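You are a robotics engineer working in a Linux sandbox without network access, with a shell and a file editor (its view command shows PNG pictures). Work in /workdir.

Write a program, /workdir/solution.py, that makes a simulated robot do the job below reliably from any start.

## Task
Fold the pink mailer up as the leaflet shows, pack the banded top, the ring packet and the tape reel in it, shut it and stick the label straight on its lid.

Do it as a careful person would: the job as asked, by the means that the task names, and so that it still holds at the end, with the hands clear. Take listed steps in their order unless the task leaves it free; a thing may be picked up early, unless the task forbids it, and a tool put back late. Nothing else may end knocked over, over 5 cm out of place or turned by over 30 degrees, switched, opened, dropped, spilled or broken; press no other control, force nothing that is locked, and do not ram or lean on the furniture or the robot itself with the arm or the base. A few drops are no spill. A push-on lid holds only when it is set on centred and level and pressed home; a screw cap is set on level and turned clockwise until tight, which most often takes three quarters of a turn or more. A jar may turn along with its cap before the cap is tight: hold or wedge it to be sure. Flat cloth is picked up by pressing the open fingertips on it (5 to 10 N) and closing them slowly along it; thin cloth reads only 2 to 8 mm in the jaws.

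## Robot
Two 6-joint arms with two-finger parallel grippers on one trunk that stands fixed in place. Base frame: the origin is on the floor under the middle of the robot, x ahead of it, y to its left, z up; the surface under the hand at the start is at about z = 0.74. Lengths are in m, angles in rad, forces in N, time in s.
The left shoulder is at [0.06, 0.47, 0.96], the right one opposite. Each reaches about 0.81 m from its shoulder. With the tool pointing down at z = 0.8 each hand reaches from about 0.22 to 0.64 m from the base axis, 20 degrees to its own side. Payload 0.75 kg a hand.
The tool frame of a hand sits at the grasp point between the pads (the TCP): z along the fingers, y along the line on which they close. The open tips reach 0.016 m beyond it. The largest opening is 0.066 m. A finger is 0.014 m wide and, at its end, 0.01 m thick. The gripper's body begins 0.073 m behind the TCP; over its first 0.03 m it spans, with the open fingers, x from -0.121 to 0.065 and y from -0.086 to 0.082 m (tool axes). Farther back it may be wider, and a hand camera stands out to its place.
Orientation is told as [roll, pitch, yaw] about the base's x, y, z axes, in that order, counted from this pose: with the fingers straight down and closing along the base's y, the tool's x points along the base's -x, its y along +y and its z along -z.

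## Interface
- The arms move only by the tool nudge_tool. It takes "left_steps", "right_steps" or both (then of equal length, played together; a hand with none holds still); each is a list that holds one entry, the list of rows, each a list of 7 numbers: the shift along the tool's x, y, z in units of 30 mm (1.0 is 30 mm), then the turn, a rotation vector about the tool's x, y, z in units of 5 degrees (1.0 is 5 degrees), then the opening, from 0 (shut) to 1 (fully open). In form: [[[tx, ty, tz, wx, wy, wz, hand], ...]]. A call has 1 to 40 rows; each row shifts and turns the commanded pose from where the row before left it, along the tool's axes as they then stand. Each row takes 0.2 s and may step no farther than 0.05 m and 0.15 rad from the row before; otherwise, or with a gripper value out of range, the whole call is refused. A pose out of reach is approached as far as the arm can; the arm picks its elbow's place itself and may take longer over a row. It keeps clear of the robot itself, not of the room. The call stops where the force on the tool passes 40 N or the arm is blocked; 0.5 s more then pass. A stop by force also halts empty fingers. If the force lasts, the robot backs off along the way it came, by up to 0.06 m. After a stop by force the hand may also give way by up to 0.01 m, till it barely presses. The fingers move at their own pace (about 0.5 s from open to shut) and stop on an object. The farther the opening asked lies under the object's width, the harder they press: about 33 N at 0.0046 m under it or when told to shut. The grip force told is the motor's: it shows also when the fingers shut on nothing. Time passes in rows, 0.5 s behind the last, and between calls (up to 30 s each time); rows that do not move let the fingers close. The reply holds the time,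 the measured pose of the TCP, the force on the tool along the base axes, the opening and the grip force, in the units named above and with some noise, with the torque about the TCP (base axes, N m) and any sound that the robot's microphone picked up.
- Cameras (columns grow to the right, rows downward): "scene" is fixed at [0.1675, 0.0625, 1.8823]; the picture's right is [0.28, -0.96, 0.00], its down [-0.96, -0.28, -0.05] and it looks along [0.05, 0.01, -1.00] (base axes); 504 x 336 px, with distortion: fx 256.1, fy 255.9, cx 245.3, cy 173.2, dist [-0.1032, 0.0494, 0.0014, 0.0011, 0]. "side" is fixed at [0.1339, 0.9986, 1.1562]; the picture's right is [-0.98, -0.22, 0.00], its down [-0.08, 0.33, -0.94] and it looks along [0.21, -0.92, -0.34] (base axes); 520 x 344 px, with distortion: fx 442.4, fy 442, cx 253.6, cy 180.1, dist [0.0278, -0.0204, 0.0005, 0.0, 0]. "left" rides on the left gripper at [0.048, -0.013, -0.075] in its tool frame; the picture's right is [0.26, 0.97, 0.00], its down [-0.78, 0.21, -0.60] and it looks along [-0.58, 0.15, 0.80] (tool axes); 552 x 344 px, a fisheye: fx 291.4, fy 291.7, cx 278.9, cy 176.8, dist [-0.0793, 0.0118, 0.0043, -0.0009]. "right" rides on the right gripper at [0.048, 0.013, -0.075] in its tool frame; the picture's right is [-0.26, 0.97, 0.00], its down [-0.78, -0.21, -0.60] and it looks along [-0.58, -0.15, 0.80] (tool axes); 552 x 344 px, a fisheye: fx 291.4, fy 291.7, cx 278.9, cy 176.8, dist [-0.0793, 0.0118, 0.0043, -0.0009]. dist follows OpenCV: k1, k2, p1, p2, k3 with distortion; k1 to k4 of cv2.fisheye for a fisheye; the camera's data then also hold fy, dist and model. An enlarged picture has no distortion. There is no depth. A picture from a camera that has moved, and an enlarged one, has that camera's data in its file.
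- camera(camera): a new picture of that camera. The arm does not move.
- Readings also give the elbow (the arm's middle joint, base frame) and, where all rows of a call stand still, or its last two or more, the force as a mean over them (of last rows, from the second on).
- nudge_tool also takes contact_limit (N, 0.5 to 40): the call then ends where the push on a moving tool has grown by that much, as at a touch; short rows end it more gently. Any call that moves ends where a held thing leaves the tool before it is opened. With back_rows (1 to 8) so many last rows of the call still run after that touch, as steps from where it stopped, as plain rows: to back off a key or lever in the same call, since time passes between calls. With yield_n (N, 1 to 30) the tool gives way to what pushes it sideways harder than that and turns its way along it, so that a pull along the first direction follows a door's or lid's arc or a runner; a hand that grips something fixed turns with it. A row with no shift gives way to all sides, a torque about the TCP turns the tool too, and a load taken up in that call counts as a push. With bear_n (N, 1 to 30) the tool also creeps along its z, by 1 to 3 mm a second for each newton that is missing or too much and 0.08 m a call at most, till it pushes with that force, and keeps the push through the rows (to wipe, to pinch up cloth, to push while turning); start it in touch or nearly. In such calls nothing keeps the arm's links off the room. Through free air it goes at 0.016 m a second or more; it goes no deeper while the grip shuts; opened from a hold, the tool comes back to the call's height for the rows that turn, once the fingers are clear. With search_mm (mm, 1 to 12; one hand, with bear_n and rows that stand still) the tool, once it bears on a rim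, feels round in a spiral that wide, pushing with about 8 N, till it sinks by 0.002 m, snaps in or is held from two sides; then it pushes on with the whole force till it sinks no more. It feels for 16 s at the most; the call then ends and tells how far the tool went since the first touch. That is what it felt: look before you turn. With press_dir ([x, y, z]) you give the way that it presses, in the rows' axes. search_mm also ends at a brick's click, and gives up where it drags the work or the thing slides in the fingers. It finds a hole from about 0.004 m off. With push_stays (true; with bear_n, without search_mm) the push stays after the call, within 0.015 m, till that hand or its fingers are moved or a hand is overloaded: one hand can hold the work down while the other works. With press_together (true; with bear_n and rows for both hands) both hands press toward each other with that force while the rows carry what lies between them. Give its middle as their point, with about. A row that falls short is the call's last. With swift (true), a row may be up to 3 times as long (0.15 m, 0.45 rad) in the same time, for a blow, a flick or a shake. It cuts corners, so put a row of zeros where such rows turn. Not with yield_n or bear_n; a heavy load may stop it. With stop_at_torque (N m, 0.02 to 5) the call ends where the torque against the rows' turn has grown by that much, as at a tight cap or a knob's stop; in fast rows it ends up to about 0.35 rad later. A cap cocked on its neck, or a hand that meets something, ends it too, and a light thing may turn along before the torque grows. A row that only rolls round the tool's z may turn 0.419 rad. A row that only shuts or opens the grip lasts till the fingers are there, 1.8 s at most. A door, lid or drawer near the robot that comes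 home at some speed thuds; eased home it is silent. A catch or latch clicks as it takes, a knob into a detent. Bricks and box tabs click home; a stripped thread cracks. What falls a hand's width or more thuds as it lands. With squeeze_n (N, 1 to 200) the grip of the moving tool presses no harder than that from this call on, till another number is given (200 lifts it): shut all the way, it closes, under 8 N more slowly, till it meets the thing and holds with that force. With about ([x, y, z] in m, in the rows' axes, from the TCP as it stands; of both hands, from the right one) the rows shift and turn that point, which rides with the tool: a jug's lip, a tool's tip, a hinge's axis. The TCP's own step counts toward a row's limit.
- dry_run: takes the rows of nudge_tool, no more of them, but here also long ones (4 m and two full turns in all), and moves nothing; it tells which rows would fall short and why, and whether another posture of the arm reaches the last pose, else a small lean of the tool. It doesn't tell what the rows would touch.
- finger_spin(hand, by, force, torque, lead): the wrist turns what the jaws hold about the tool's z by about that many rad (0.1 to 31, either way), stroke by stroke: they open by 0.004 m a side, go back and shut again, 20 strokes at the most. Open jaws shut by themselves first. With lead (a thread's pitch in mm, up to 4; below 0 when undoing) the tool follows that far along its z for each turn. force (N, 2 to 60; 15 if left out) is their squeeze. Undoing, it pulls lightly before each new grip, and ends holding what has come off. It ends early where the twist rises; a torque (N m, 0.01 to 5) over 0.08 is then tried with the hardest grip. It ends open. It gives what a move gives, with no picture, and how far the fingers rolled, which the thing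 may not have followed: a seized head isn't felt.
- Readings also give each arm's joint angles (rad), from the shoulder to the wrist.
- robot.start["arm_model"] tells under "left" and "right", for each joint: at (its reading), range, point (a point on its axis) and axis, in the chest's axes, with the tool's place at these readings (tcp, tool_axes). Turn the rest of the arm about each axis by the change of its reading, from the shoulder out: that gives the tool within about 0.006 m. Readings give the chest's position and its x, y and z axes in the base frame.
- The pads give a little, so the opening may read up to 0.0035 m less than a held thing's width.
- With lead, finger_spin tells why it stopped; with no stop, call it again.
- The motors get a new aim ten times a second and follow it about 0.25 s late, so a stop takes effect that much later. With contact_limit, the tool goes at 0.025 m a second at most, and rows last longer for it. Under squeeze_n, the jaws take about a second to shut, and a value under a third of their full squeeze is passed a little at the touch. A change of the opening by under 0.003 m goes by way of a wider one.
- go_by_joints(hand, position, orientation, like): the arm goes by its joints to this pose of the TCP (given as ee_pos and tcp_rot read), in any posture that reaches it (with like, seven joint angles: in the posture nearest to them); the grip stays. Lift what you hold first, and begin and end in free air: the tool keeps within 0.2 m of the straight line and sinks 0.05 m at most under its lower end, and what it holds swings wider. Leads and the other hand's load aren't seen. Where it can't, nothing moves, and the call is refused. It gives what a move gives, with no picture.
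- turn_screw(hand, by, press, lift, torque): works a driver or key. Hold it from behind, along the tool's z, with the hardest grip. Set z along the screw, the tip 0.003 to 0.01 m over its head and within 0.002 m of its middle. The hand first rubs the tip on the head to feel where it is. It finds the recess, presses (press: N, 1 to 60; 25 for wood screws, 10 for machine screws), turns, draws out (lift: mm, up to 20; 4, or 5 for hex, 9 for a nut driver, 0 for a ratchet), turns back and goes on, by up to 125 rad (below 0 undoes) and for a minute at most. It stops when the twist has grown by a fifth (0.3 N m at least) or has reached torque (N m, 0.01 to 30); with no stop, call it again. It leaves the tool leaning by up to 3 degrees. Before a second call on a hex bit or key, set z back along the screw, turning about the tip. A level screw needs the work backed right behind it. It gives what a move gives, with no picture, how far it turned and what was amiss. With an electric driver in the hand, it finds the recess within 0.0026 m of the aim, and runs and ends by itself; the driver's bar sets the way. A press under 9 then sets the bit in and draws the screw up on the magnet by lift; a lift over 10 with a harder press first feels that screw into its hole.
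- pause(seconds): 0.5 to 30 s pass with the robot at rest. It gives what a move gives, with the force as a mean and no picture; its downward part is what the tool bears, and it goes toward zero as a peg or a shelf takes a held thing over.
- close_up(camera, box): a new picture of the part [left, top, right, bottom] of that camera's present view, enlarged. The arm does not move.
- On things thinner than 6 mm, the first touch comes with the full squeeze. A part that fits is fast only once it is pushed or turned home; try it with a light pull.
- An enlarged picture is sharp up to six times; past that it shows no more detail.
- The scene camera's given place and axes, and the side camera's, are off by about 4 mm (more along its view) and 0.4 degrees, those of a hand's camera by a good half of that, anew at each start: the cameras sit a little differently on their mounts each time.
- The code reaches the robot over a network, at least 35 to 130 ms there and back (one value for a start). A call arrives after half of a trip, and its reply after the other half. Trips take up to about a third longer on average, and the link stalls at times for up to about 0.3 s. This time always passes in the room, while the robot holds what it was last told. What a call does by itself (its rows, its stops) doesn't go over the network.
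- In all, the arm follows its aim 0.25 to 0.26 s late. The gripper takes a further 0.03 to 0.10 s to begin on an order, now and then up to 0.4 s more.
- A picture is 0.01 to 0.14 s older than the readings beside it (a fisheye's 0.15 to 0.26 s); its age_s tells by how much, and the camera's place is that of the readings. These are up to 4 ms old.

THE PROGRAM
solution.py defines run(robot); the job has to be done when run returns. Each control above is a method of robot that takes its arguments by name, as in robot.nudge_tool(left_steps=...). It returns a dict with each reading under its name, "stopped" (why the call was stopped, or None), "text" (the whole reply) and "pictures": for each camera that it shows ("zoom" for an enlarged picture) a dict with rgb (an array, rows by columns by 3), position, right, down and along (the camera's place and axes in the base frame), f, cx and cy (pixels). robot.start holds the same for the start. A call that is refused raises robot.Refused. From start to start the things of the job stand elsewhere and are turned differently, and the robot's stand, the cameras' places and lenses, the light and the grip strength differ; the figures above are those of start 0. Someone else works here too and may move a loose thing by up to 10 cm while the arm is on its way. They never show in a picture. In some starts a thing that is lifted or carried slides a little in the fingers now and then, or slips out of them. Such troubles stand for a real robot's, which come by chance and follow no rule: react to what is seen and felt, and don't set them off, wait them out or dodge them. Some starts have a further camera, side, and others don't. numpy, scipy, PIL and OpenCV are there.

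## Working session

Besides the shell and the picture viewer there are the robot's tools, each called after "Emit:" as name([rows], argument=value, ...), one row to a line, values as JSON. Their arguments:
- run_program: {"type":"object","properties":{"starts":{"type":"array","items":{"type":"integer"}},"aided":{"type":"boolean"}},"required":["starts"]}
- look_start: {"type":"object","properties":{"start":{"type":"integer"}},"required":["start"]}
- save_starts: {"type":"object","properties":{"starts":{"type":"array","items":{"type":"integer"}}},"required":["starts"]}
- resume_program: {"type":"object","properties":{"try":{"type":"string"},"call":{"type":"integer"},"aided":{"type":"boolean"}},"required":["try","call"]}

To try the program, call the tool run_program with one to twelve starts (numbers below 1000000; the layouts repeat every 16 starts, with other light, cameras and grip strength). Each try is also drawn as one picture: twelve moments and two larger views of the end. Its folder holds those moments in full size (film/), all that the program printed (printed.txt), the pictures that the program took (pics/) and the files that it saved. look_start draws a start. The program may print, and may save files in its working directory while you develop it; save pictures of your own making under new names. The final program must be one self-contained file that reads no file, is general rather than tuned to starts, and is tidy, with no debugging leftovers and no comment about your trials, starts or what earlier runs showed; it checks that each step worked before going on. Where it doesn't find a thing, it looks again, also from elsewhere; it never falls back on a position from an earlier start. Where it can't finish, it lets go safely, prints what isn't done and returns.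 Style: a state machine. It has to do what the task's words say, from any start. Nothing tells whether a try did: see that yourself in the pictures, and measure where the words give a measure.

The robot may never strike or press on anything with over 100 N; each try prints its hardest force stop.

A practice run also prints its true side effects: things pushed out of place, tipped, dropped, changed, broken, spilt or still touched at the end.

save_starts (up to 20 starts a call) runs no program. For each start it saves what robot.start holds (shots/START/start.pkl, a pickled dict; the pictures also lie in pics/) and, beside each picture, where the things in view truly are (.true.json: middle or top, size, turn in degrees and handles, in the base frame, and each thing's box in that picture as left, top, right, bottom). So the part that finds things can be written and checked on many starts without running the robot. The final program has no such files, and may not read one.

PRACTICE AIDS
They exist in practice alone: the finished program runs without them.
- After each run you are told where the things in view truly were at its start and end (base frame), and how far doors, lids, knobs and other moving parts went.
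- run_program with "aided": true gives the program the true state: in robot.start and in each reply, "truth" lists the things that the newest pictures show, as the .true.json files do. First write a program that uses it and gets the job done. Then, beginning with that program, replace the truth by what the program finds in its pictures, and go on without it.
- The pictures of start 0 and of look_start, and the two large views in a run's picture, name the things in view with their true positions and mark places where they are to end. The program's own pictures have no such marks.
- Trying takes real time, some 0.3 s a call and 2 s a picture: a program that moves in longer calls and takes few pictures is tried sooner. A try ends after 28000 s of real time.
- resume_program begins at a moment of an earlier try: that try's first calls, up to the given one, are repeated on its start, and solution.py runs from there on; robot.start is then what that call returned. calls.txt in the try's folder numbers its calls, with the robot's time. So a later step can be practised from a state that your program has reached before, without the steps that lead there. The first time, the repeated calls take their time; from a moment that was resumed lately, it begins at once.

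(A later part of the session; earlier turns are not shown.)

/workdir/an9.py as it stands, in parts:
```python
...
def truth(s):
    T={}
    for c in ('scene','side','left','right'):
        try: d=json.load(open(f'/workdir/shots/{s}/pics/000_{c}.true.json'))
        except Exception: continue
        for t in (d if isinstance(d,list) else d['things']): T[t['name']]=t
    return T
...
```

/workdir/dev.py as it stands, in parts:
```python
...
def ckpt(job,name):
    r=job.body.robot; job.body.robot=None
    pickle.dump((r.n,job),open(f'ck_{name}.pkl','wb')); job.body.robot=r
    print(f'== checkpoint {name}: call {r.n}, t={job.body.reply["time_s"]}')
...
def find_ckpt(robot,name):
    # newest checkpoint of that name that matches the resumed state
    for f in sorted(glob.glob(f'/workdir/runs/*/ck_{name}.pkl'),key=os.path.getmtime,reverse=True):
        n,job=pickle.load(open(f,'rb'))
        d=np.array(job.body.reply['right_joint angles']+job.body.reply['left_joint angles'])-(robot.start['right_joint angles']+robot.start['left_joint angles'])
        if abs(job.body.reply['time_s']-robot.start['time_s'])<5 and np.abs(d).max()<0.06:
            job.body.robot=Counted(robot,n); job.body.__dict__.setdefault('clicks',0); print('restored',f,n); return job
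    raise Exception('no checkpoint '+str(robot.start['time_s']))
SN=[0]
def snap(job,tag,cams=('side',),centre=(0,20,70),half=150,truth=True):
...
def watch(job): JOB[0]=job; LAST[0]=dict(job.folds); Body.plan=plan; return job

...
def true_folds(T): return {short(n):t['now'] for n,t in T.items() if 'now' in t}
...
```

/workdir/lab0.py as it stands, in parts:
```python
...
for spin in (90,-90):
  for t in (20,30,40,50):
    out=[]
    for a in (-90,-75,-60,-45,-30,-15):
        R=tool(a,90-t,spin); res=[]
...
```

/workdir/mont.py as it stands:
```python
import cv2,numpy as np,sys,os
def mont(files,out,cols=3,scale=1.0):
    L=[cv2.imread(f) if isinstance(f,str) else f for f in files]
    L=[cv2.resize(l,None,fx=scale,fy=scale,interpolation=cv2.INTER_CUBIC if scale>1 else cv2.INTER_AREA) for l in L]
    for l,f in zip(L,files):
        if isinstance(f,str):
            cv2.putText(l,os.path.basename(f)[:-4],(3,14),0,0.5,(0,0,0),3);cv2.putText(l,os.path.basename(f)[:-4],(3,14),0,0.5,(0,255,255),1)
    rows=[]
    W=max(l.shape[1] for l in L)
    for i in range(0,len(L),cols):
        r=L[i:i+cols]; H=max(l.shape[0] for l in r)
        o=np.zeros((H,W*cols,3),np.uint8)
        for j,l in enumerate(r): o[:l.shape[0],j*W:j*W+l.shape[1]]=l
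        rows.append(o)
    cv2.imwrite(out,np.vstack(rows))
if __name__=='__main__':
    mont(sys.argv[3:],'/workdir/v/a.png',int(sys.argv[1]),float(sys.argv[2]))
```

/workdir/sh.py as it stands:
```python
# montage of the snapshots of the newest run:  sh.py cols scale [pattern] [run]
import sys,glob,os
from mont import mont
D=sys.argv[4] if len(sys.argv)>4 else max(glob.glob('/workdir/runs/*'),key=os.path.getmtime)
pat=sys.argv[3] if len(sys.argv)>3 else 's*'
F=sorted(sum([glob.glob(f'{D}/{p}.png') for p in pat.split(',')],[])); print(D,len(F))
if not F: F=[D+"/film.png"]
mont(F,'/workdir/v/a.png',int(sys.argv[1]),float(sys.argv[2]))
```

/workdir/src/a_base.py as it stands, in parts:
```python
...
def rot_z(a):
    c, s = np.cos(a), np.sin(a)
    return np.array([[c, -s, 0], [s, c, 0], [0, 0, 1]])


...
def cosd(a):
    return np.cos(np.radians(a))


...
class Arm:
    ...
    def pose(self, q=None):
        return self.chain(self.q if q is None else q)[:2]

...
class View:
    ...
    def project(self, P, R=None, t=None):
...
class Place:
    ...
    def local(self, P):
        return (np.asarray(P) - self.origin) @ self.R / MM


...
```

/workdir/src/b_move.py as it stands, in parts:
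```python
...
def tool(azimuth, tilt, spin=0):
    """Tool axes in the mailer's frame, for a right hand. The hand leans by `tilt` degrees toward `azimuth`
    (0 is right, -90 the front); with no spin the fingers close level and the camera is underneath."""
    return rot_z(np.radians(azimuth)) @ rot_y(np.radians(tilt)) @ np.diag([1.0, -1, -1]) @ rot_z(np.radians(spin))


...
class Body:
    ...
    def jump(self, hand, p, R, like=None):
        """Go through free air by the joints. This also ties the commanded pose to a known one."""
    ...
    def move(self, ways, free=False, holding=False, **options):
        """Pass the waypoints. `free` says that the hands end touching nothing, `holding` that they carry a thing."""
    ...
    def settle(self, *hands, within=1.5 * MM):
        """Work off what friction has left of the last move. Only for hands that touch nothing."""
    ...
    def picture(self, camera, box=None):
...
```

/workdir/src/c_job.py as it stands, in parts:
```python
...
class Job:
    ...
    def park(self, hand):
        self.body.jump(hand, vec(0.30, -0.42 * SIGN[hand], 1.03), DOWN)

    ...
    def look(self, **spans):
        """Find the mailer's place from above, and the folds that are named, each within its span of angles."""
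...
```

View /workdir/v/a.png

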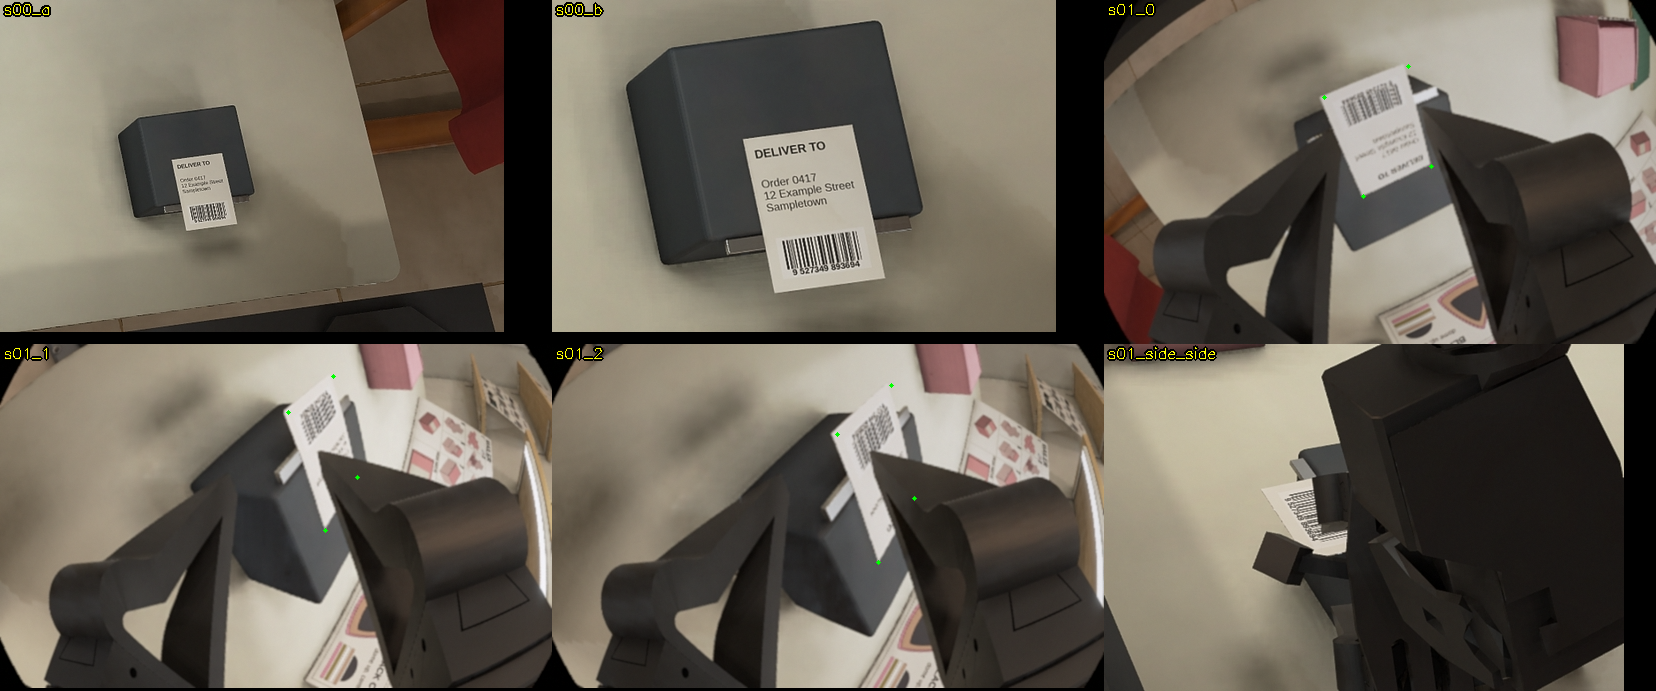

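```bash
cd /workdir && sed -i 's/for a in (-90,-75,-60,-45,-30,-15)/for a in (-90,-60,-30,-15,0,15)/; s/for t in (20,30,40,50)/for t in (10,15,20,25,30,40,50)/' lab0.py && python3 lab0.py; cat clear.py
```

```text
[[  0.276   0.329   0.274   0.324   0.328   0.325   0.325   0.275   0.326   0.375   0.274   0.325   0.274   0.274   0.325   0.374]
 [ -0.337  -0.308  -0.375  -0.325  -0.437  -0.325  -0.375  -0.375  -0.347  -0.325  -0.325  -0.364  -0.325  -0.425  -0.275  -0.275]
 [-91.    -92.    -90.    -90.    -89.    -90.    -90.    -90.    -88.    -90.    -90.    -91.    -90.    -90.    -90.    -90.   ]]
90 10 -90: m-1.00 c-99 /m0.12 c -8 | -60: m-1.00 c-99 /m0.37 c -8 | -30: m0.24 c-32 /m0.45 c  4 | -15: m0.38 c-28 /m0.44 c 21 | 0: m0.49 c -2 /m0.40 c 21 | 15: m0.45 c  8 /m0.32 c 21
90 15 -90: m-1.00 c-99 /m0.17 c  3 | -60: m-1.00 c-99 /m0.41 c  3 | -30: m0.20 c-29 /m0.50 c 18 | -15: m0.34 c-24 /m0.49 c 30 | 0: m0.50 c -2 /m0.45 c 30 | 15: m0.52 c 17 /m0.36 c 30
90 20 -90: m-1.00 c-99 /m0.21 c  8 | -60: m-1.00 c-99 /m0.45 c 12 | -30: m0.16 c-31 /m0.54 c 29 | -15: m0.31 c-16 /m0.53 c 40 | 0: m0.47 c -2 /m0.49 c 40 | 15: m0.58 c 21 /m0.40 c 40
90 25 -90: m-1.00 c-99 /m0.24 c  5 | -60: m-1.00 c-99 /m0.49 c  9 | -30: m0.13 c-33 /m0.52 c 31 | -15: m0.28 c -8 /m0.55 c 49 | 0: m0.45 c -2 /m0.52 c 49 | 15: m0.61 c 21 /m0.44 c 49
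90 30 -90: m-1.00 c-99 /m0.27 c  4 | -60: m-1.00 c-99 /m0.51 c  8 | -30: m0.11 c-32 /m0.38 c 33 | -15: m0.26 c -3 /m0.42 c 54 | 0: m0.42 c  0 /m0.55 c 60 | 15: m0.58 c 21 /m0.46 c 60
90 40 -90: m-1.00 c-99 /m0.32 c  6 | -60: m-1.00 c-99 /m0.53 c  8 | -30: m0.10 c-23 /m0.10 c 40 | -15: m0.24 c -3 /m0.22 c 55 | 0: m0.39 c 16 /m0.47 c 81 | 15: m0.54 c 23 /m0.50 c 81
90 50 -90: m-1.00 c-99 /m0.34 c 19 | -60: m-1.00 c-99 /m0.45 c 22 | -30: m0.15 c -4 /m0.05 c 50 | -15: m0.26 c  3 /m0.27 c 60 | 0: m0.38 c 30 /m0.50 c 81 | 15: m0.51 c 30 /m0.50 c 92
-90 10 -90: m-1.00 c-99 /m0.12 c -8 | -60: m-1.00 c-99 /m0.37 c-10 | -30: m0.24 c-27 /m0.45 c-10 | -15: m0.38 c-23 /m0.44 c -6 | 0: m0.49 c-23 /m0.40 c 21 | 15: m0.45 c-23 /m0.32 c 21
-90 15 -90: m-1.00 c-99 /m0.17 c  3 | -60: m-1.00 c-99 /m0.41 c  0 | -30: m0.20 c-29 /m0.50 c  0 | -15: m0.34 c-13 /m0.49 c  0 | 0: m0.50 c-13 /m0.45 c 26 | 15: m0.52 c-13 /m0.36 c 30
-90 20 -90: m-1.00 c-99 /m0.21 c  8 | -60: m-1.00 c-99 /m0.45 c 10 | -30: m0.16 c-31 /m0.54 c 10 | -15: m0.31 c -3 /m0.53 c 10 | 0: m0.47 c -3 /m0.49 c 26 | 15: m0.58 c -3 /m0.40 c 40
-90 25 -90: m-1.00 c-99 /m0.24 c  5 | -60: m-1.00 c-99 /m0.49 c  9 | -30: m0.13 c-33 /m0.52 c 20 | -15: m0.28 c -2 /m0.55 c 20 | 0: m0.45 c  7 /m0.52 c 26 | 15: m0.61 c  7 /m0.44 c 49
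-90 30 -90: m-1.00 c-99 /m0.27 c  4 | -60: m-1.00 c-99 /m0.51 c  8 | -30: m0.11 c-32 /m0.38 c 30 | -15: m0.26 c -3 /m0.42 c 30 | 0: m0.42 c 17 /m0.55 c 30 | 15: m0.58 c 17 /m0.46 c 56
-90 40 -90: m-1.00 c-99 /m0.32 c  6 | -60: m-1.00 c-99 /m0.53 c  8 | -30: m0.10 c-23 /m0.10 c 48 | -15: m0.24 c -3 /m0.22 c 48 | 0: m0.39 c 32 /m0.47 c 48 | 15: m0.54 c 35 /m0.50 c 56
-90 50 -90: m-1.00 c-99 /m0.34 c 19 | -60: m-1.00 c-99 /m0.45 c 22 | -30: m0.15 c -4 /m0.05 c 51 | -15: m0.26 c  3 /m0.27 c 65 | 0: m0.38 c 33 /m0.50 c 65 | 15: m0.51 c 46 /m0.50 c 65
# dev only: clearance of planned moves against panels, table, plate and the other hand
import numpy as np, cv2, sys
J=sys.modules['job']
def box(x,y,z,s=12):
    g=[np.linspace(a,b,max(2,int(abs(b-a)/s)+2)) for a,b in (x,y,z)]
    P=np.stack(np.meshgrid(*g),-1).reshape(-1,3)
    on=sum((P[:,i]==g[i][0])|(P[:,i]==g[i][-1]) for i in range(3))>0
    return P[on]
FIX={'rail':box((-30,30),(-84,84),(-117,-89)),'cam':box((35,66),(-30,30),(-115,-88)),'brk':box((-121,-35),(-25,25),(-160,-113)),'wrist':box((-32,32),(-32,32),(-245,-115))}
def parts(arm,q,grip):
    p,R,pts,_=arm.chain(q); g=grip*33; F=[]
    for z in np.arange(28,89,6):
        w=min(28,7+21*z/66); t=min(26,max(10,0.45*z))
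        F+=[(x,s*(g+y),-z) for x in(-w,0,w) for s in(-1,1) for y in ((0,) if x else (0,t))]
    out={k:v*1e-3@R.T+p for k,v in dict(FIX,fing=np.array(F)).items()}
    d=J.unit(pts[2]-pts[3]); a=J.unit(np.cross(d,[0,0,1.])); b=np.cross(d,a)
    out['fore']=np.array([pts[3]+d*s+0.03*(a*np.cos(k)+b*np.sin(k)) for s in np.arange(0,0.3,0.02) for k in np.arange(0,6.28,0.785)])
    return out
def seg_dist(P,poly):
    A=np.array(poly,float); B=np.roll(A,-1,0); D=B-A
    t=np.clip(((P[:,None]-A)*D).sum(2)/((D*D).sum(1)+1e-9),0,1); d=np.linalg.norm(P[:,None]-A-t[...,None]*D,axis=2).min(1)
    c=((A[:,1]>P[:,None,1])!=(B[:,1]>P[:,None,1]))&(P[:,None,0]<D[:,0]*(P[:,None,1]-A[:,1])/(D[:,1]+1e-12)+A[:,0])
    return np.where(c.sum(1)%2,0,d)
def check(job,Q,folds,res):
    S={h:parts(job.arms[h],*Q[h]) for h in Q}
    def note(k,d): res[k]=min(res.get(k,1e9),d)
    fr=J.panel_frames(folds)
    for h,ps in S.items():
        for k,P in ps.items():
            note((h[0],k,'table'),(P[:,2].min()-0.74)*1e3)
            note((h[0],k,'plate'),np.maximum(P[:,0]-0.18,P[:,2]-0.833).min()*1e3)
            L=job.place.local(P)
            if np.abs(L).max(1).min()>300: continue
            for n,(R,t) in fr.items():
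                X=(L-t)@R; near=np.abs(X[:,2]-1.35)<20
                if near.any(): note((h[0],k,n),np.hypot(seg_dist(X[near,:2],J.PANELS[n][3]),X[near,2]-1.35).min()-1.35)
    from scipy.spatial import cKDTree
    for k,P in S['left'].items():
        T=cKDTree(P)
        for k2,P2 in S['right'].items(): note(('l',k,'R'+k2),T.query(P2,distance_upper_bound=0.1)[0].min()*1e3-18)
def report(res,limit=8):
    return ' '.join('%s:%s-%s=%.0f'%(*k,d) for k,d in sorted(res.items(),key=lambda x:x[1]) if d<limit)
```

```bash
cd /workdir && cat >> dev.py <<'E'

def observe(job,tag,P,half=90,cam='left'):
    b=job.body; SN[0]+=1
    a=job.arms[cam]; p,R=a.pose(); 
    if not hasattr(b,'obs') or np.linalg.norm(b.obs[0]-p)>0.003: b.obs=(p,b.picture(cam))
    v=b.obs[1]; q=v.project(P); h=half*MM*v.data['f']/np.linalg.norm(P-v.t)
    v=b.picture(cam,[max(0,q[0]-1.5*h),max(0,q[1]-h),min(551,q[0]+1.5*h),min(343,q[1]+h)])
    im=v.rgb[:,:,::-1]
    if v.R[2,1]>0: im=im[::-1,::-1]
    cv2.imwrite(f's{SN[0]:02d}_{tag}_obs.png',im)
    t=b.robot.truth.get('label',{}); r=job.arms['right']
    print(f'[{b.robot.n}] {tag}: R',np.round(job.label.local(r.pose()[0])),'F',np.round(r.load),'w%.1f'%(r.width/MM),'label',t.get('n'),t.get('centre'),t.get('yaw'),t.get('tilt'),t.get('foot_top_z'),{k:v for k,v in t.items() if k not in('n','centre','yaw','tilt','foot_top_z','name','size','box')})
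E
cat > solution.py <<'E'
import sys; sys.path.insert(0,'/workdir')
from stages import *
def run(robot):
    job=watch(find_ckpt(robot,'label0')); job.nocheck=1; b=job.body; L=job.label
    job.fly('left',vec(-150,-45,115),tool(0,50,0)); job.go('left',dict(grip=1,rows=3))
    def go(*ways,**k): b.move({'right':[job.way('right',place=L,**w) for w in ways]},**k)
    R=tool(0,60,90); p=vec(17,-35,75); C=L.at((0,-20,80))
    b.jump('right',L.at(p-60*R[:,2]+[0,-15,15]),L.R@R,FLIPPED)
    go(dict(p=p+[35,-8,4],R=R,grip=0.3),free=True); b.settle('right'); observe(job,'before',C,70)
    go(dict(p=p,speed=0.03),free=True); observe(job,'in',C,70)
    go(dict(grip=0,rows=3),dict(rows=3),squeeze_n=200); observe(job,'shut',C,70)
    cv2.imwrite('s03_own.png',b.picture('right').rgb[:,:,::-1])
    for k,d in enumerate(((0,-3,10),(0,-3,25),(0,0,45),(0,0,70),(0,0,110))):
        go(dict(p=p+d,speed=0.03)); observe(job,'up%d'%k,C+d[2]*0.0007*EZ,80)
    cv2.imwrite('s09_own.png',b.picture('right').rgb[:,:,::-1])
    ckpt(job,'peeled')
E
```

```text
(no output)
```

Emit:
resume_program(try="085_start5", call=387, aided=true)

```text
start 5: the program ran to its end; ended at 750 s after 25 calls; force stops 0; side effects: order label is still touched; picture: runs/086_start5/film.png
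truly, at the start (base frame, m): pink mailer middle [0.334, 0.048, 0.741], turned -101.0 degrees; banded top middle [0.447, 0.372, 0.757], turned -83.0 degrees; pink mailer inside top [0.338, 0.047, 0.743], turned -101.0 degrees; ring packet middle [0.372, 0.389, 0.757], turned -95.0 degrees; tape reel middle [0.304, 0.341, 0.757], turned -87.0 degrees; label middle [0.325, -0.325, 0.815], turned -90.0 degrees; small green board middle [0.378, 0.369, 0.744], turned -87.0 degrees; pink mailer left inner wall middle [0.373, 0.243, 0.741], turned to 0.0 degrees (shut 90.0, open 0.0); pink mailer left wall top middle [0.365, 0.205, 0.741], turned to 0.0 degrees (shut 90.0, open 0.0); pink mailer right outer wall middle [0.31, -0.07, 0.741], turned to -0.0 degrees (shut 90.0, open 0.0); pink mailer right front ear middle [0.232, -0.035, 0.741], turned to -0.0 degrees (shut 90.0, open 0.0); pink mailer right wall top middle [0.302, -0.109, 0.741], turned to 0.0 degrees (shut 90.0, open 0.0); pink mailer front wall middle [0.25, 0.065, 0.741], turned to -0.0 degrees (shut 90.0, open 0.0); pink mailer left outer wall middle [0.357, 0.166, 0.741], turned to -0.0 degrees (shut 90.0, open 0.0); pink mailer right back ear middle [0.396, -0.068, 0.741], turned to 0.0 degrees (shut 90.0, open 0.0); pink mailer right inner wall middle [0.295, -0.147, 0.741], turned to 0.0 degrees (shut 90.0, open 0.0)
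truly, at the end (base frame, m): label middle [0.327, -0.331, 0.915], turned -91.0 degrees; pink mailer right wall top middle [0.342, -0.025, 0.815], turned to 78.6 degrees (shut 90.0, open 0.0); pink mailer right front ear middle [0.309, -0.023, 0.779], turned to 89.4 degrees (shut 90.0, open 0.0); pink mailer right outer wall middle [0.342, -0.029, 0.778], turned to 89.7 degrees (shut 90.0, open 0.0); pink mailer right inner wall middle [0.342, -0.021, 0.78], turned to 100.7 degrees (shut 90.0, open 0.0); pink mailer right lid wing middle [0.347, -0.017, 0.786], turned to 90.0 degrees (shut 90.0, open 0.0); pink mailer lid middle [0.349, 0.055, 0.812], turned to 93.3 degrees (shut 90.0, open 0.0); pink mailer tuck flap middle [0.301, 0.058, 0.777], turned to 86.0 degrees (shut 90.0, open 0.0); pink mailer front wall middle [0.293, 0.058, 0.777], turned to 81.5 degrees (shut 90.0, open 0.0); label feeder middle [0.365, -0.325, 0.777], turned -90.0 degrees; pink mailer back wall middle [0.396, 0.052, 0.778], turned to 89.5 degrees (shut 90.0, open 0.0); pink mailer left wall top middle [0.352, 0.135, 0.815], turned to 85.4 degrees (shut 90.0, open 0.0); pink mailer left front ear middle [0.319, 0.137, 0.779], turned to 89.5 degrees (shut 90.0, open 0.0); pink mailer left inner wall middle [0.352, 0.131, 0.779], turned to 94.0 degrees (shut 90.0, open 0.0)
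truly, parts that move: pink mailer left inner wall turns from 90 (shut) to 0 (open) degrees: 0 at the start, 0 to 94 on the way, 94 at the end; pink mailer left wall top turns from 90 (shut) to 0 (open) degrees: 0 at the start, 0 to 85.4 on the way, 85.4 at the end; pink mailer right outer wall turns from 90 (shut) to 0 (open) degrees: -0 at the start, -0 to 89.7 on the way, 89.7 at the end; pink mailer right front ear turns from 90 (shut) to 0 (open) degrees: -0 at the start, -0 to 89.4 on the way, 89.4 at the end; pink mailer right wall top turns from 90 (shut) to 0 (open) degrees: 0 at the start, 0 to 78.6 on the way, 78.6 at the end; pink mailer front wall turns from 90 (shut) to 0 (open) degrees: -0 at the start, -0 to 81.5 on the way, 81.5 at the end; pink mailer left outer wall turns from 90 (shut) to 0 (open) degrees: -0 at the start, -0 to 89.6 on the way, 89.6 at the end; pink mailer right back ear turns from 90 (shut) to 0 (open) degrees: 0 at the start, 0 to 0 on the way, 0 at the end
restored /workdir/runs/085_start5/ck_label0.pkl 387
[396] before: R [ 53. -41.  79.] F [ 2. -1. -5.] w19.7 label 396 [0.325, -0.325, 0.815] -90.0 0 [0.814, 0.816] {}
[398] in: R [ 16. -36.  76.] F [ 2. -1.  3.] w19.7 label 398 [0.325, -0.325, 0.815] -90.0 0 [0.814, 0.816] {}
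[400] shut: R [ 15. -37.  76.] F [1. 0. 4.] w0.2 label 400 [0.324, -0.325, 0.82] -90.0 0 [0.814, 0.826] {}
[403] up0: R [ 16. -38.  86.] F [ 4. -0. -6.] w0.1 label 403 [0.323, -0.327, 0.825] -91.0 15 [0.815, 0.835] {}
[405] up1: R [ 17. -37.  99.] F [ 4.  1. -6.] w0.1 label 405 [0.324, -0.33, 0.832] -91.0 31 [0.815, 0.848] {}
[407] up2: R [ 17. -36. 119.] F [ 0.  1. -6.] w0.1 label 407 [0.325, -0.331, 0.85] -91.0 35 [0.83, 0.87] {}
[409] up3: R [ 16. -35. 145.] F [ 0. -1. -7.] w0.1 label 409 [0.326, -0.33, 0.876] -91.0 35 [0.855, 0.896] {}
[411] up4: R [ 17. -34. 185.] F [ 2.  0. -5.] w0.1 label 411 [0.327, -0.331, 0.915] -91.0 35 [0.895, 0.935] {}
== checkpoint peeled: call 412, t=750.0
```

```bash
cd /workdir && python3 sh.py 3 0.9
```

```text
/workdir/runs/086_start5 10
```

View /workdir/v/a.png

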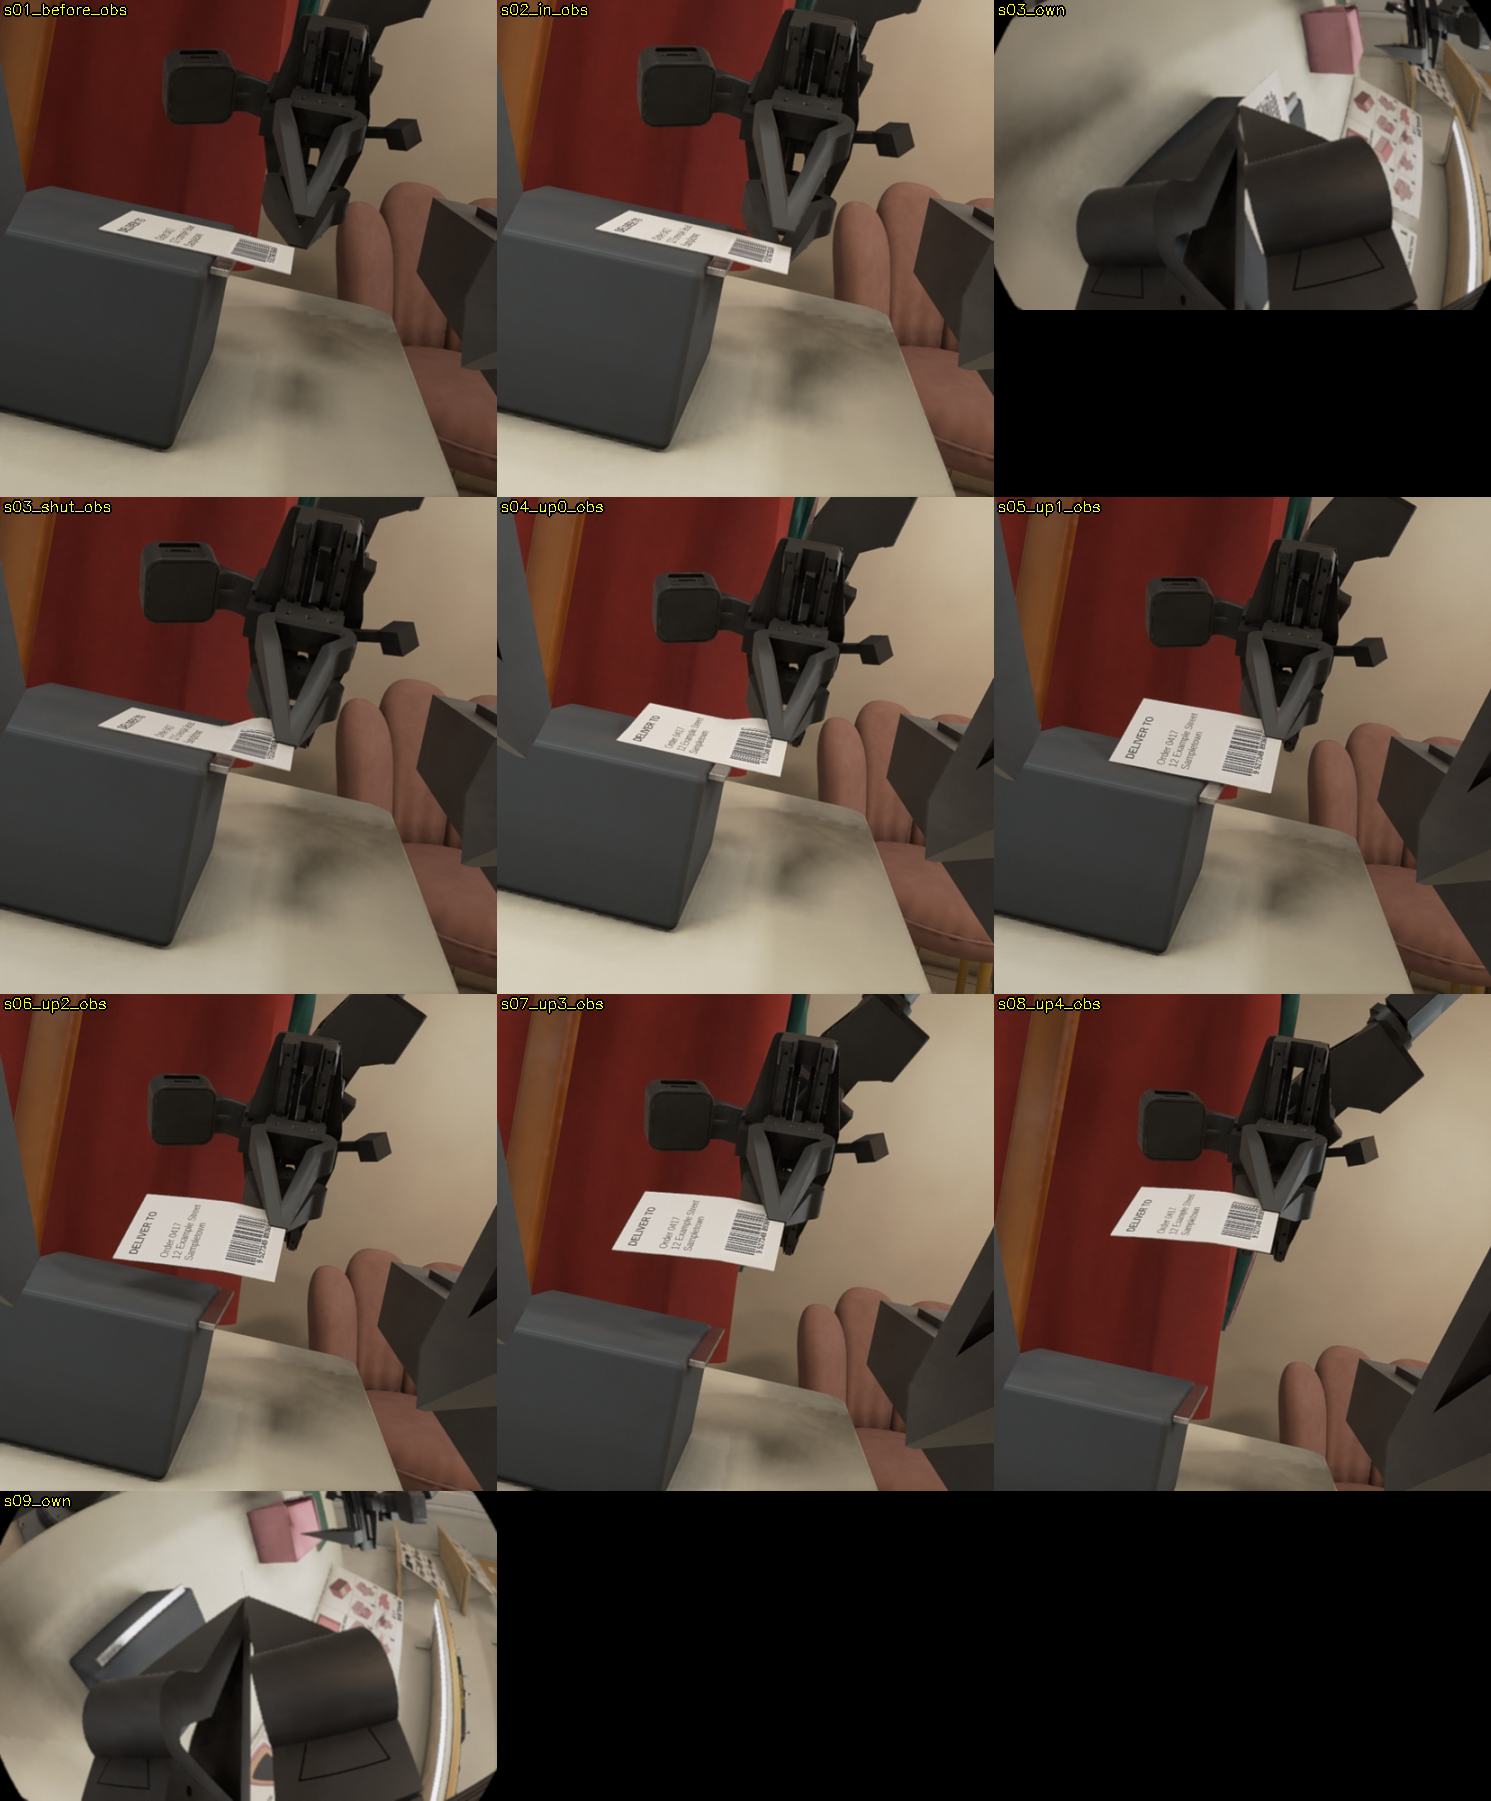

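```bash
cd /workdir && ls *.png runs/00[1-4]*/ | head -60; ls runs | head -12
```

```text
runs/002_start5/:
a.pkl
a1.pkl
b.pkl
b1.pkl
c.pkl
c1.pkl
c2.pkl
c3.pkl
c4.pkl
c5.pkl
calls.txt
d.pkl
film
film.png
pics
printed.txt
solution.py

runs/003_start5/:
calls.txt
d.pkl
d1.pkl
film
film.png
pics
printed.txt
solution.py
z0.pkl
z1.pkl
z10.pkl
z11.pkl
z2.pkl
z3.pkl
z4.pkl
z5.pkl
z6.pkl
z7.pkl
z8.pkl
z9.pkl

runs/004_start5/:
calls.txt
film
film.png
g0.pkl
g0b.pkl
g1.pkl
g1b.pkl
g2.pkl
g2b.pkl
h.pkl
pics
printed.txt
solution.py
002_start5
003_start5
004_start5
005_start5
006_start12
006_start5
006_start9
007_start5
008_start5
009_start5
010_start5
011_start5ls: cannot access '*.png': No such file or directory
```

```bash
cd /workdir && ls runs/002_start5/pics/*.png runs/003_start5/pics/*.png | tr '\n' ' '; python3 mont.py 6 0.45 runs/002_start5/pics/*.png
```

```text
runs/002_start5/pics/000_left.png runs/002_start5/pics/000_right.png runs/002_start5/pics/000_scene.png runs/002_start5/pics/000_side.png runs/002_start5/pics/003_left.png runs/002_start5/pics/004_zoom.png runs/002_start5/pics/007_left.png runs/002_start5/pics/008_zoom.png runs/002_start5/pics/010_scene.png runs/002_start5/pics/011_zoom.png runs/002_start5/pics/012_zoom.png runs/002_start5/pics/013_zoom.png runs/002_start5/pics/014_zoom.png runs/002_start5/pics/015_zoom.png runs/002_start5/pics/016_side.png runs/003_start5/pics/000_left.png runs/003_start5/pics/000_right.png runs/003_start5/pics/000_scene.png runs/003_start5/pics/000_side.png runs/003_start5/pics/003_zoom.png runs/003_start5/pics/004_zoom.png runs/003_start5/pics/005_zoom.png runs/003_start5/pics/006_zoom.png runs/003_start5/pics/007_zoom.png runs/003_start5/pics/008_zoom.png runs/003_start5/pics/009_zoom.png runs/003_start5/pics/010_zoom.png runs/003_start5/pics/011_zoom.png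 runs/003_start5/pics/012_zoom.png runs/003_start5/pics/013_zoom.png runs/003_start5/pics/014_zoom.png runs/003_start5/pics/015_zoom.png runs/003_start5/pics/016_zoom.png runs/003_start5/pics/017_zoom.png runs/003_start5/pics/018_zoom.png runs/003_start5/pics/019_zoom.png runs/003_start5/pics/020_zoom.png runs/003_start5/pics/021_zoom.png runs/003_start5/pics/022_zoom.png runs/003_start5/pics/023_zoom.png runs/003_start5/pics/024_zoom.png runs/003_start5/pics/025_side.png runs/003_start5/pics/026_zoom.png 
```

View /workdir/v/a.png

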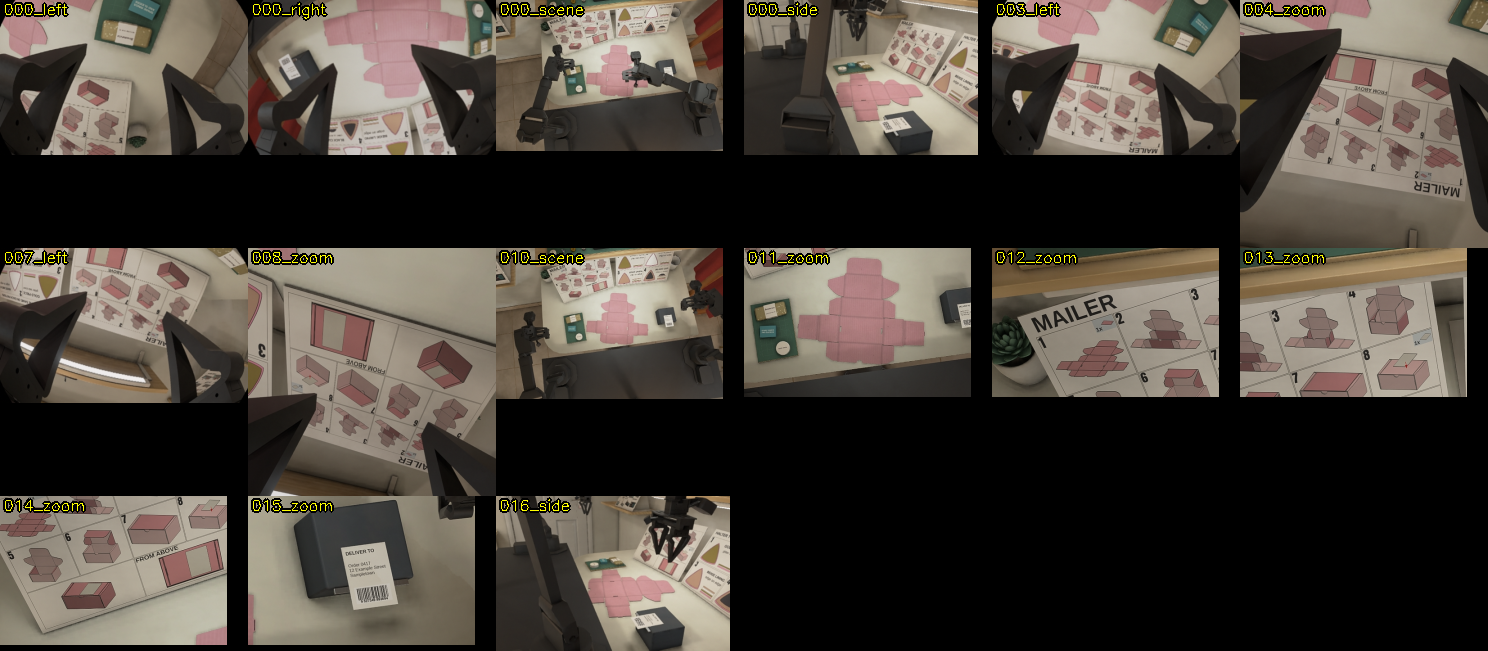

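```bash
cd /workdir && python3 -c "
import cv2,numpy as np
a=cv2.imread('runs/002_start5/pics/008_zoom.png')[::-1,::-1]; b=cv2.imread('runs/002_start5/pics/014_zoom.png')
a=cv2.resize(a[200:500,0:500].copy(),None,fx=2,fy=2,interpolation=cv2.INTER_CUBIC); b=cv2.resize(b,None,fx=2,fy=2,interpolation=cv2.INTER_CUBIC)[:600,:1000]
cv2.imwrite('v/a.png',np.vstack([a,b]))"
```

```text
(no output)
```

View /workdir/v/a.png

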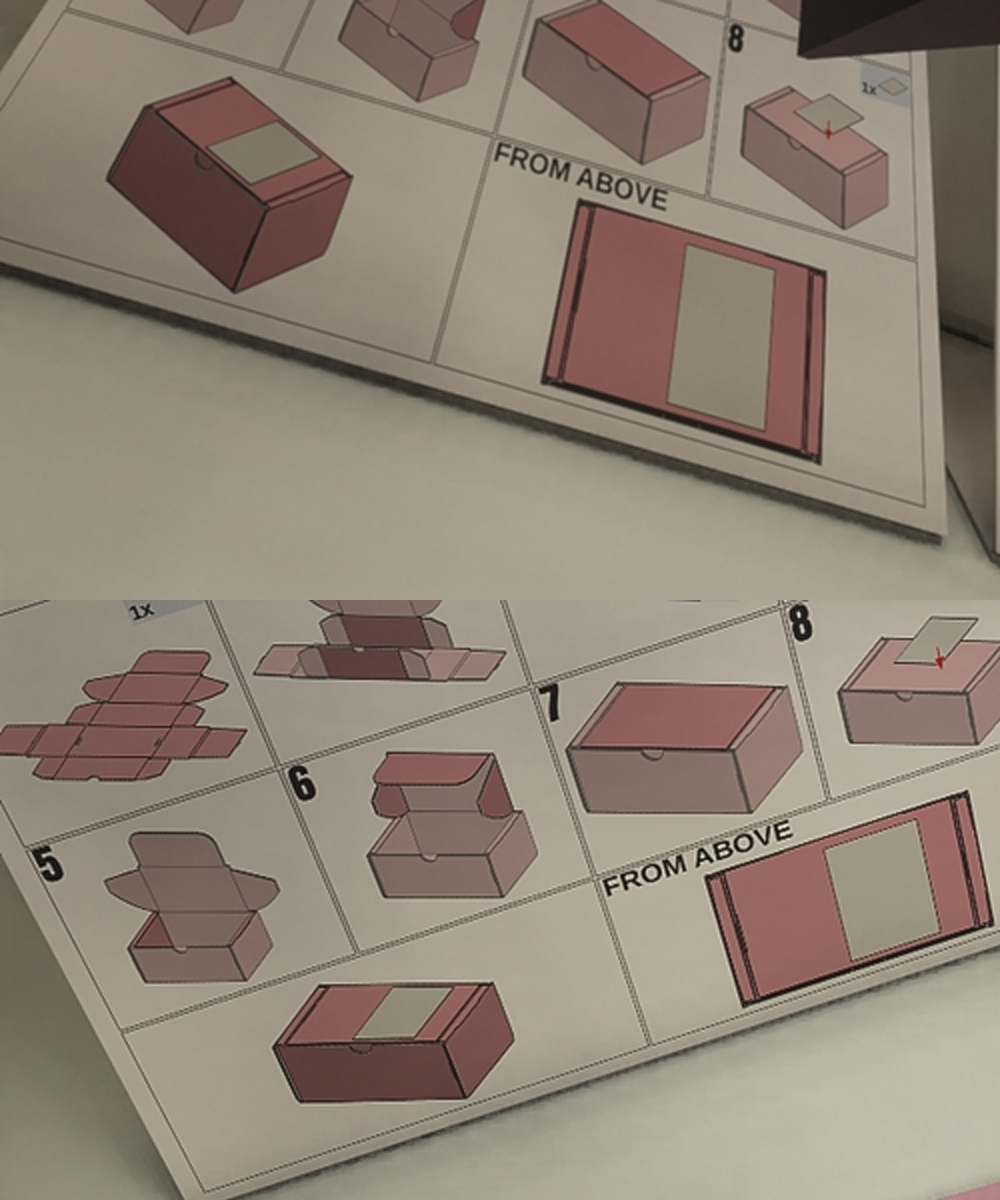

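```bash
cd /workdir && cat >> dev.py <<'E'

def lab(job,tag,cams=('side','scene')):
    snap(job,tag,cams,centre=(10,0,75),half=85,truth=False)
    t=job.body.robot.truth['label']; m=job.body.robot.truth['pink mailer lid']; f=true_folds(job.body.robot.truth)
    a=np.radians(job.body.robot.truth['pink mailer']['yaw']); d=rot_z(a).T@(np.array(t['centre'])-m['centre'])*1000
    print('     label-lid',np.round(d),'yaw',t['yaw']-np.degrees(a).round(1),'tilt',t['tilt'],t['foot_top_z'],'lid',f['lid'],'back',f['back'],'n',t['n'],m['n'])
E
cat > solution.py <<'E'
import sys; sys.path.insert(0,'/workdir')
from stages import *
def run(robot):
    job=watch(find_ckpt(robot,'peeled')); job.nocheck=1; b=job.body
    job.park('left'); job.folds.update(back=88,lid=93,tuck=86); job.look(back=(78,92))
    v0=1.5+73*cosd(job.folds['back'])
    R=tool(0,75,90); p=vec(36,v0-35,76+11)
    job.go('right',dict(p=p+[150,0,70],R=R,speed=0.1),dict(p=p+[0,0,25]),free=True); b.settle('right'); lab(job,'hover')
    job.go('right',dict(p=p+[0,0,10],speed=0.03),free=True); b.settle('right'); lab(job,'low')
    job.go('right',dict(p=p,speed=0.02)); lab(job,'down')
    q=vec(1,v0,76+4); Rl=tool(0,30)
    job.fly('left',q+[60,0,80],Rl); job.go('left',dict(p=q+[0,0,12],R=Rl,grip=0.7),free=True); b.settle('left')
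    job.go('left',dict(p=q,speed=0.02),dict(force=-6*EZ),dict(rows=3)); lab(job,'tack')
    job.go('right',dict(p=p+[0,0,5],grip=0.15,rows=3),dict(rows=2)); lab(job,'open')
    for k in (8,16,30):
        job.go('right',dict(p=p+[k,0,5],speed=0.02)); lab(job,'out%d'%k)
    job.go('right',dict(p=p+[90,0,40]),free=True)
    job.go('left',dict(force=0*EZ),dict(p=q+[20,0,50]),dict(p=q+[120,0,90]),free=True); lab(job,'off')
    ckpt(job,'laid')
E
```

```text
(no output)
```

Emit:
resume_program(try="086_start5", call=412, aided=true)

```text
start 5: the program ran to its end; ended at 779 s after 36 calls; force stops 0; side effects: none; picture: runs/087_start5/film.png
truly, at the start (base frame, m): pink mailer middle [0.334, 0.048, 0.741], turned -101.0 degrees; banded top middle [0.447, 0.372, 0.757], turned -83.0 degrees; pink mailer inside top [0.338, 0.047, 0.743], turned -101.0 degrees; ring packet middle [0.372, 0.389, 0.757], turned -95.0 degrees; tape reel middle [0.304, 0.341, 0.757], turned -87.0 degrees; label middle [0.325, -0.325, 0.815], turned -90.0 degrees; small green board middle [0.378, 0.369, 0.744], turned -87.0 degrees; pink mailer left inner wall middle [0.373, 0.243, 0.741], turned to 0.0 degrees (shut 90.0, open 0.0); pink mailer left wall top middle [0.365, 0.205, 0.741], turned to 0.0 degrees (shut 90.0, open 0.0); pink mailer right outer wall middle [0.31, -0.07, 0.741], turned to -0.0 degrees (shut 90.0, open 0.0); pink mailer right front ear middle [0.232, -0.035, 0.741], turned to -0.0 degrees (shut 90.0, open 0.0); pink mailer right wall top middle [0.302, -0.109, 0.741], turned to 0.0 degrees (shut 90.0, open 0.0); pink mailer front wall middle [0.25, 0.065, 0.741], turned to -0.0 degrees (shut 90.0, open 0.0); pink mailer left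 outer wall middle [0.357, 0.166, 0.741], turned to -0.0 degrees (shut 90.0, open 0.0); pink mailer right back ear middle [0.396, -0.068, 0.741], turned to 0.0 degrees (shut 90.0, open 0.0); pink mailer right inner wall middle [0.295, -0.147, 0.741], turned to 0.0 degrees (shut 90.0, open 0.0)
truly, at the end (base frame, m): pink mailer middle [0.347, 0.055, 0.741], turned -94.0 degrees; label middle [0.35, 0.032, 0.814], turned -93.0 degrees; pink mailer right wall top middle [0.342, -0.025, 0.815], turned to 84.5 degrees (shut 90.0, open 0.0); pink mailer right front ear middle [0.309, -0.023, 0.779], turned to 89.4 degrees (shut 90.0, open 0.0); pink mailer right outer wall middle [0.342, -0.028, 0.778], turned to 89.6 degrees (shut 90.0, open 0.0); pink mailer right lid wing middle [0.347, -0.017, 0.786], turned to 90.0 degrees (shut 90.0, open 0.0); pink mailer right inner wall middle [0.342, -0.021, 0.78], turned to 94.9 degrees (shut 90.0, open 0.0); pink mailer left wall top middle [0.352, 0.135, 0.815], turned to 85.4 degrees (shut 90.0, open 0.0); pink mailer left lid wing middle [0.356, 0.127, 0.786], turned to 89.2 degrees (shut 90.0, open 0.0); pink mailer left outer wall middle [0.352, 0.138, 0.778], turned to 89.6 degrees (shut 90.0, open 0.0); pink mailer left inner wall middle [0.352, 0.131, 0.779], turned to 94.0 degrees (shut 90.0, open 0.0); pink mailer left front ear middle [0.319, 0.137, 0.779], turned to 89.4 degrees (shut 90.0, open 0.0); pink mailer lid middle [0.349, 0.055, 0.812], turned to 93.3 degrees (shut 90.0, open 0.0); pink mailer tuck flap middle [0.301, 0.058, 0.777], turned to 86.0 degrees (shut 90.0, open 0.0); pink mailer front wall middle [0.293, 0.058, 0.777], turned to 81.5 degrees (shut 90.0, open 0.0); pink mailer back wall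 middle [0.396, 0.052, 0.778], turned to 89.5 degrees (shut 90.0, open 0.0)
truly, parts that move: pink mailer left inner wall turns from 90 (shut) to 0 (open) degrees: 0 at the start, 0 to 94 on the way, 94 at the end; pink mailer left wall top turns from 90 (shut) to 0 (open) degrees: 0 at the start, 0 to 85.4 on the way, 85.4 at the end; pink mailer right outer wall turns from 90 (shut) to 0 (open) degrees: -0 at the start, -0 to 90.2 on the way, 89.6 at the end; pink mailer right front ear turns from 90 (shut) to 0 (open) degrees: -0 at the start, -0 to 89.7 on the way, 89.4 at the end; pink mailer right wall top turns from 90 (shut) to 0 (open) degrees: 0 at the start, 0 to 84.5 on the way, 84.5 at the end; pink mailer front wall turns from 90 (shut) to 0 (open) degrees: -0 at the start, -0 to 81.5 on the way, 81.5 at the end; pink mailer left outer wall turns from 90 (shut) to 0 (open) degrees: -0 at the start, -0 to 89.6 on the way, 89.6 at the end; pink mailer right back ear turns from 90 (shut) to 0 (open) degrees: 0 at the start, 0 to 0 on the way, 0 at the end
restored /workdir/runs/086_start5/ck_peeled.pkl 412
  look [ 0.2  1.3 -0.1] 186 {'back': '88.4+-0.6'}
[417] 01 hover: R[ 36 -33 112] e[ 0 -1 0] F[ 7 -3 4] w0 
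     label-lid [24.  1. 32.] yaw 1.0 tilt 22 [0.83, 0.859] lid 93.3 back 89.5 n 417 417
[422] 02 low: R[ 35 -31 98] e[-1 0 1] F[-3 3 -5] w0 
     label-lid [24.  2. 18.] yaw 1.0 tilt 21 [0.816, 0.844] lid 93.3 back 89.5 n 422 422
[425] 03 down: R[ 34 -30 90] e[-2 1 3] F[ 4 -3 6] w0 
     label-lid [22.  3. 13.] yaw 1.0 tilt 17 [0.816, 0.835] lid 93.3 back 89.5 n 425 425
[432] 04 tack: L[-2 3 77] e[-1 -1 -3] F[-1 0 9] w47 R[ 34 -30 89] e[-2 1 2] F[ 3 -1 5] w0 
     label-lid [21.  2. 14.] yaw 1.0 tilt 19 [0.814, 0.837] lid 93.3 back 89.5 n 432 432
[435] 05 open: L[-2 3 77] e[-1 -1 -3] F[-1 0 10] w46 R[ 35 -32 93] e[-1 0 1] F[-5 3 -6] w10 
     label-lid [20.  2. 15.] yaw 1.0 tilt 24 [0.812, 0.841] lid 93.3 back 89.5 n 435 435
[438] 06 out8: L[-2 3 77] e[-1 -1 -3] F[-1 0 10] w46 R[ 43 -31 92] e[-1 0 0] F[-5 3 -7] w10 
     label-lid [21.  3. 13.] yaw 1.0 tilt 21 [0.812, 0.839] lid 93.3 back 89.5 n 438 438
[441] 07 out16: L[-2 3 77] e[-1 0 -3] F[-1 0 11] w46 R[ 52 -32 91] e[ 0 0 -1] F[-6 3 -7] w10 
     label-lid [21.  3. 13.] yaw 1.0 tilt 21 [0.812, 0.839] lid 93.3 back 89.5 n 441 441
[444] 08 out30: L[-2 3 77] e[-1 0 -3] F[ 0 -1 11] w46 R[ 65 -33 92] e[-1 -1 0] F[-5 3 -7] w10 
     label-lid [21.  3. 13.] yaw 1.0 tilt 21 [0.812, 0.839] lid 93.3 back 89.5 n 444 444
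[448] 09 off: L[-122 4 169] e[-1 0 -1] F[ 4 7 -3] w46 R[126 -32 129] e[ 0 -1 2] F[-4 3 -6] w10 
     label-lid [23.  3.  2.] yaw 1.0 tilt 3 [0.812, 0.816] lid 93.3 back 89.5 n 448 448
== checkpoint laid: call 448, t=779.2
```

```bash
cd /workdir && python3 sh.py 4 0.8
```

```text
/workdir/runs/087_start5 18
```

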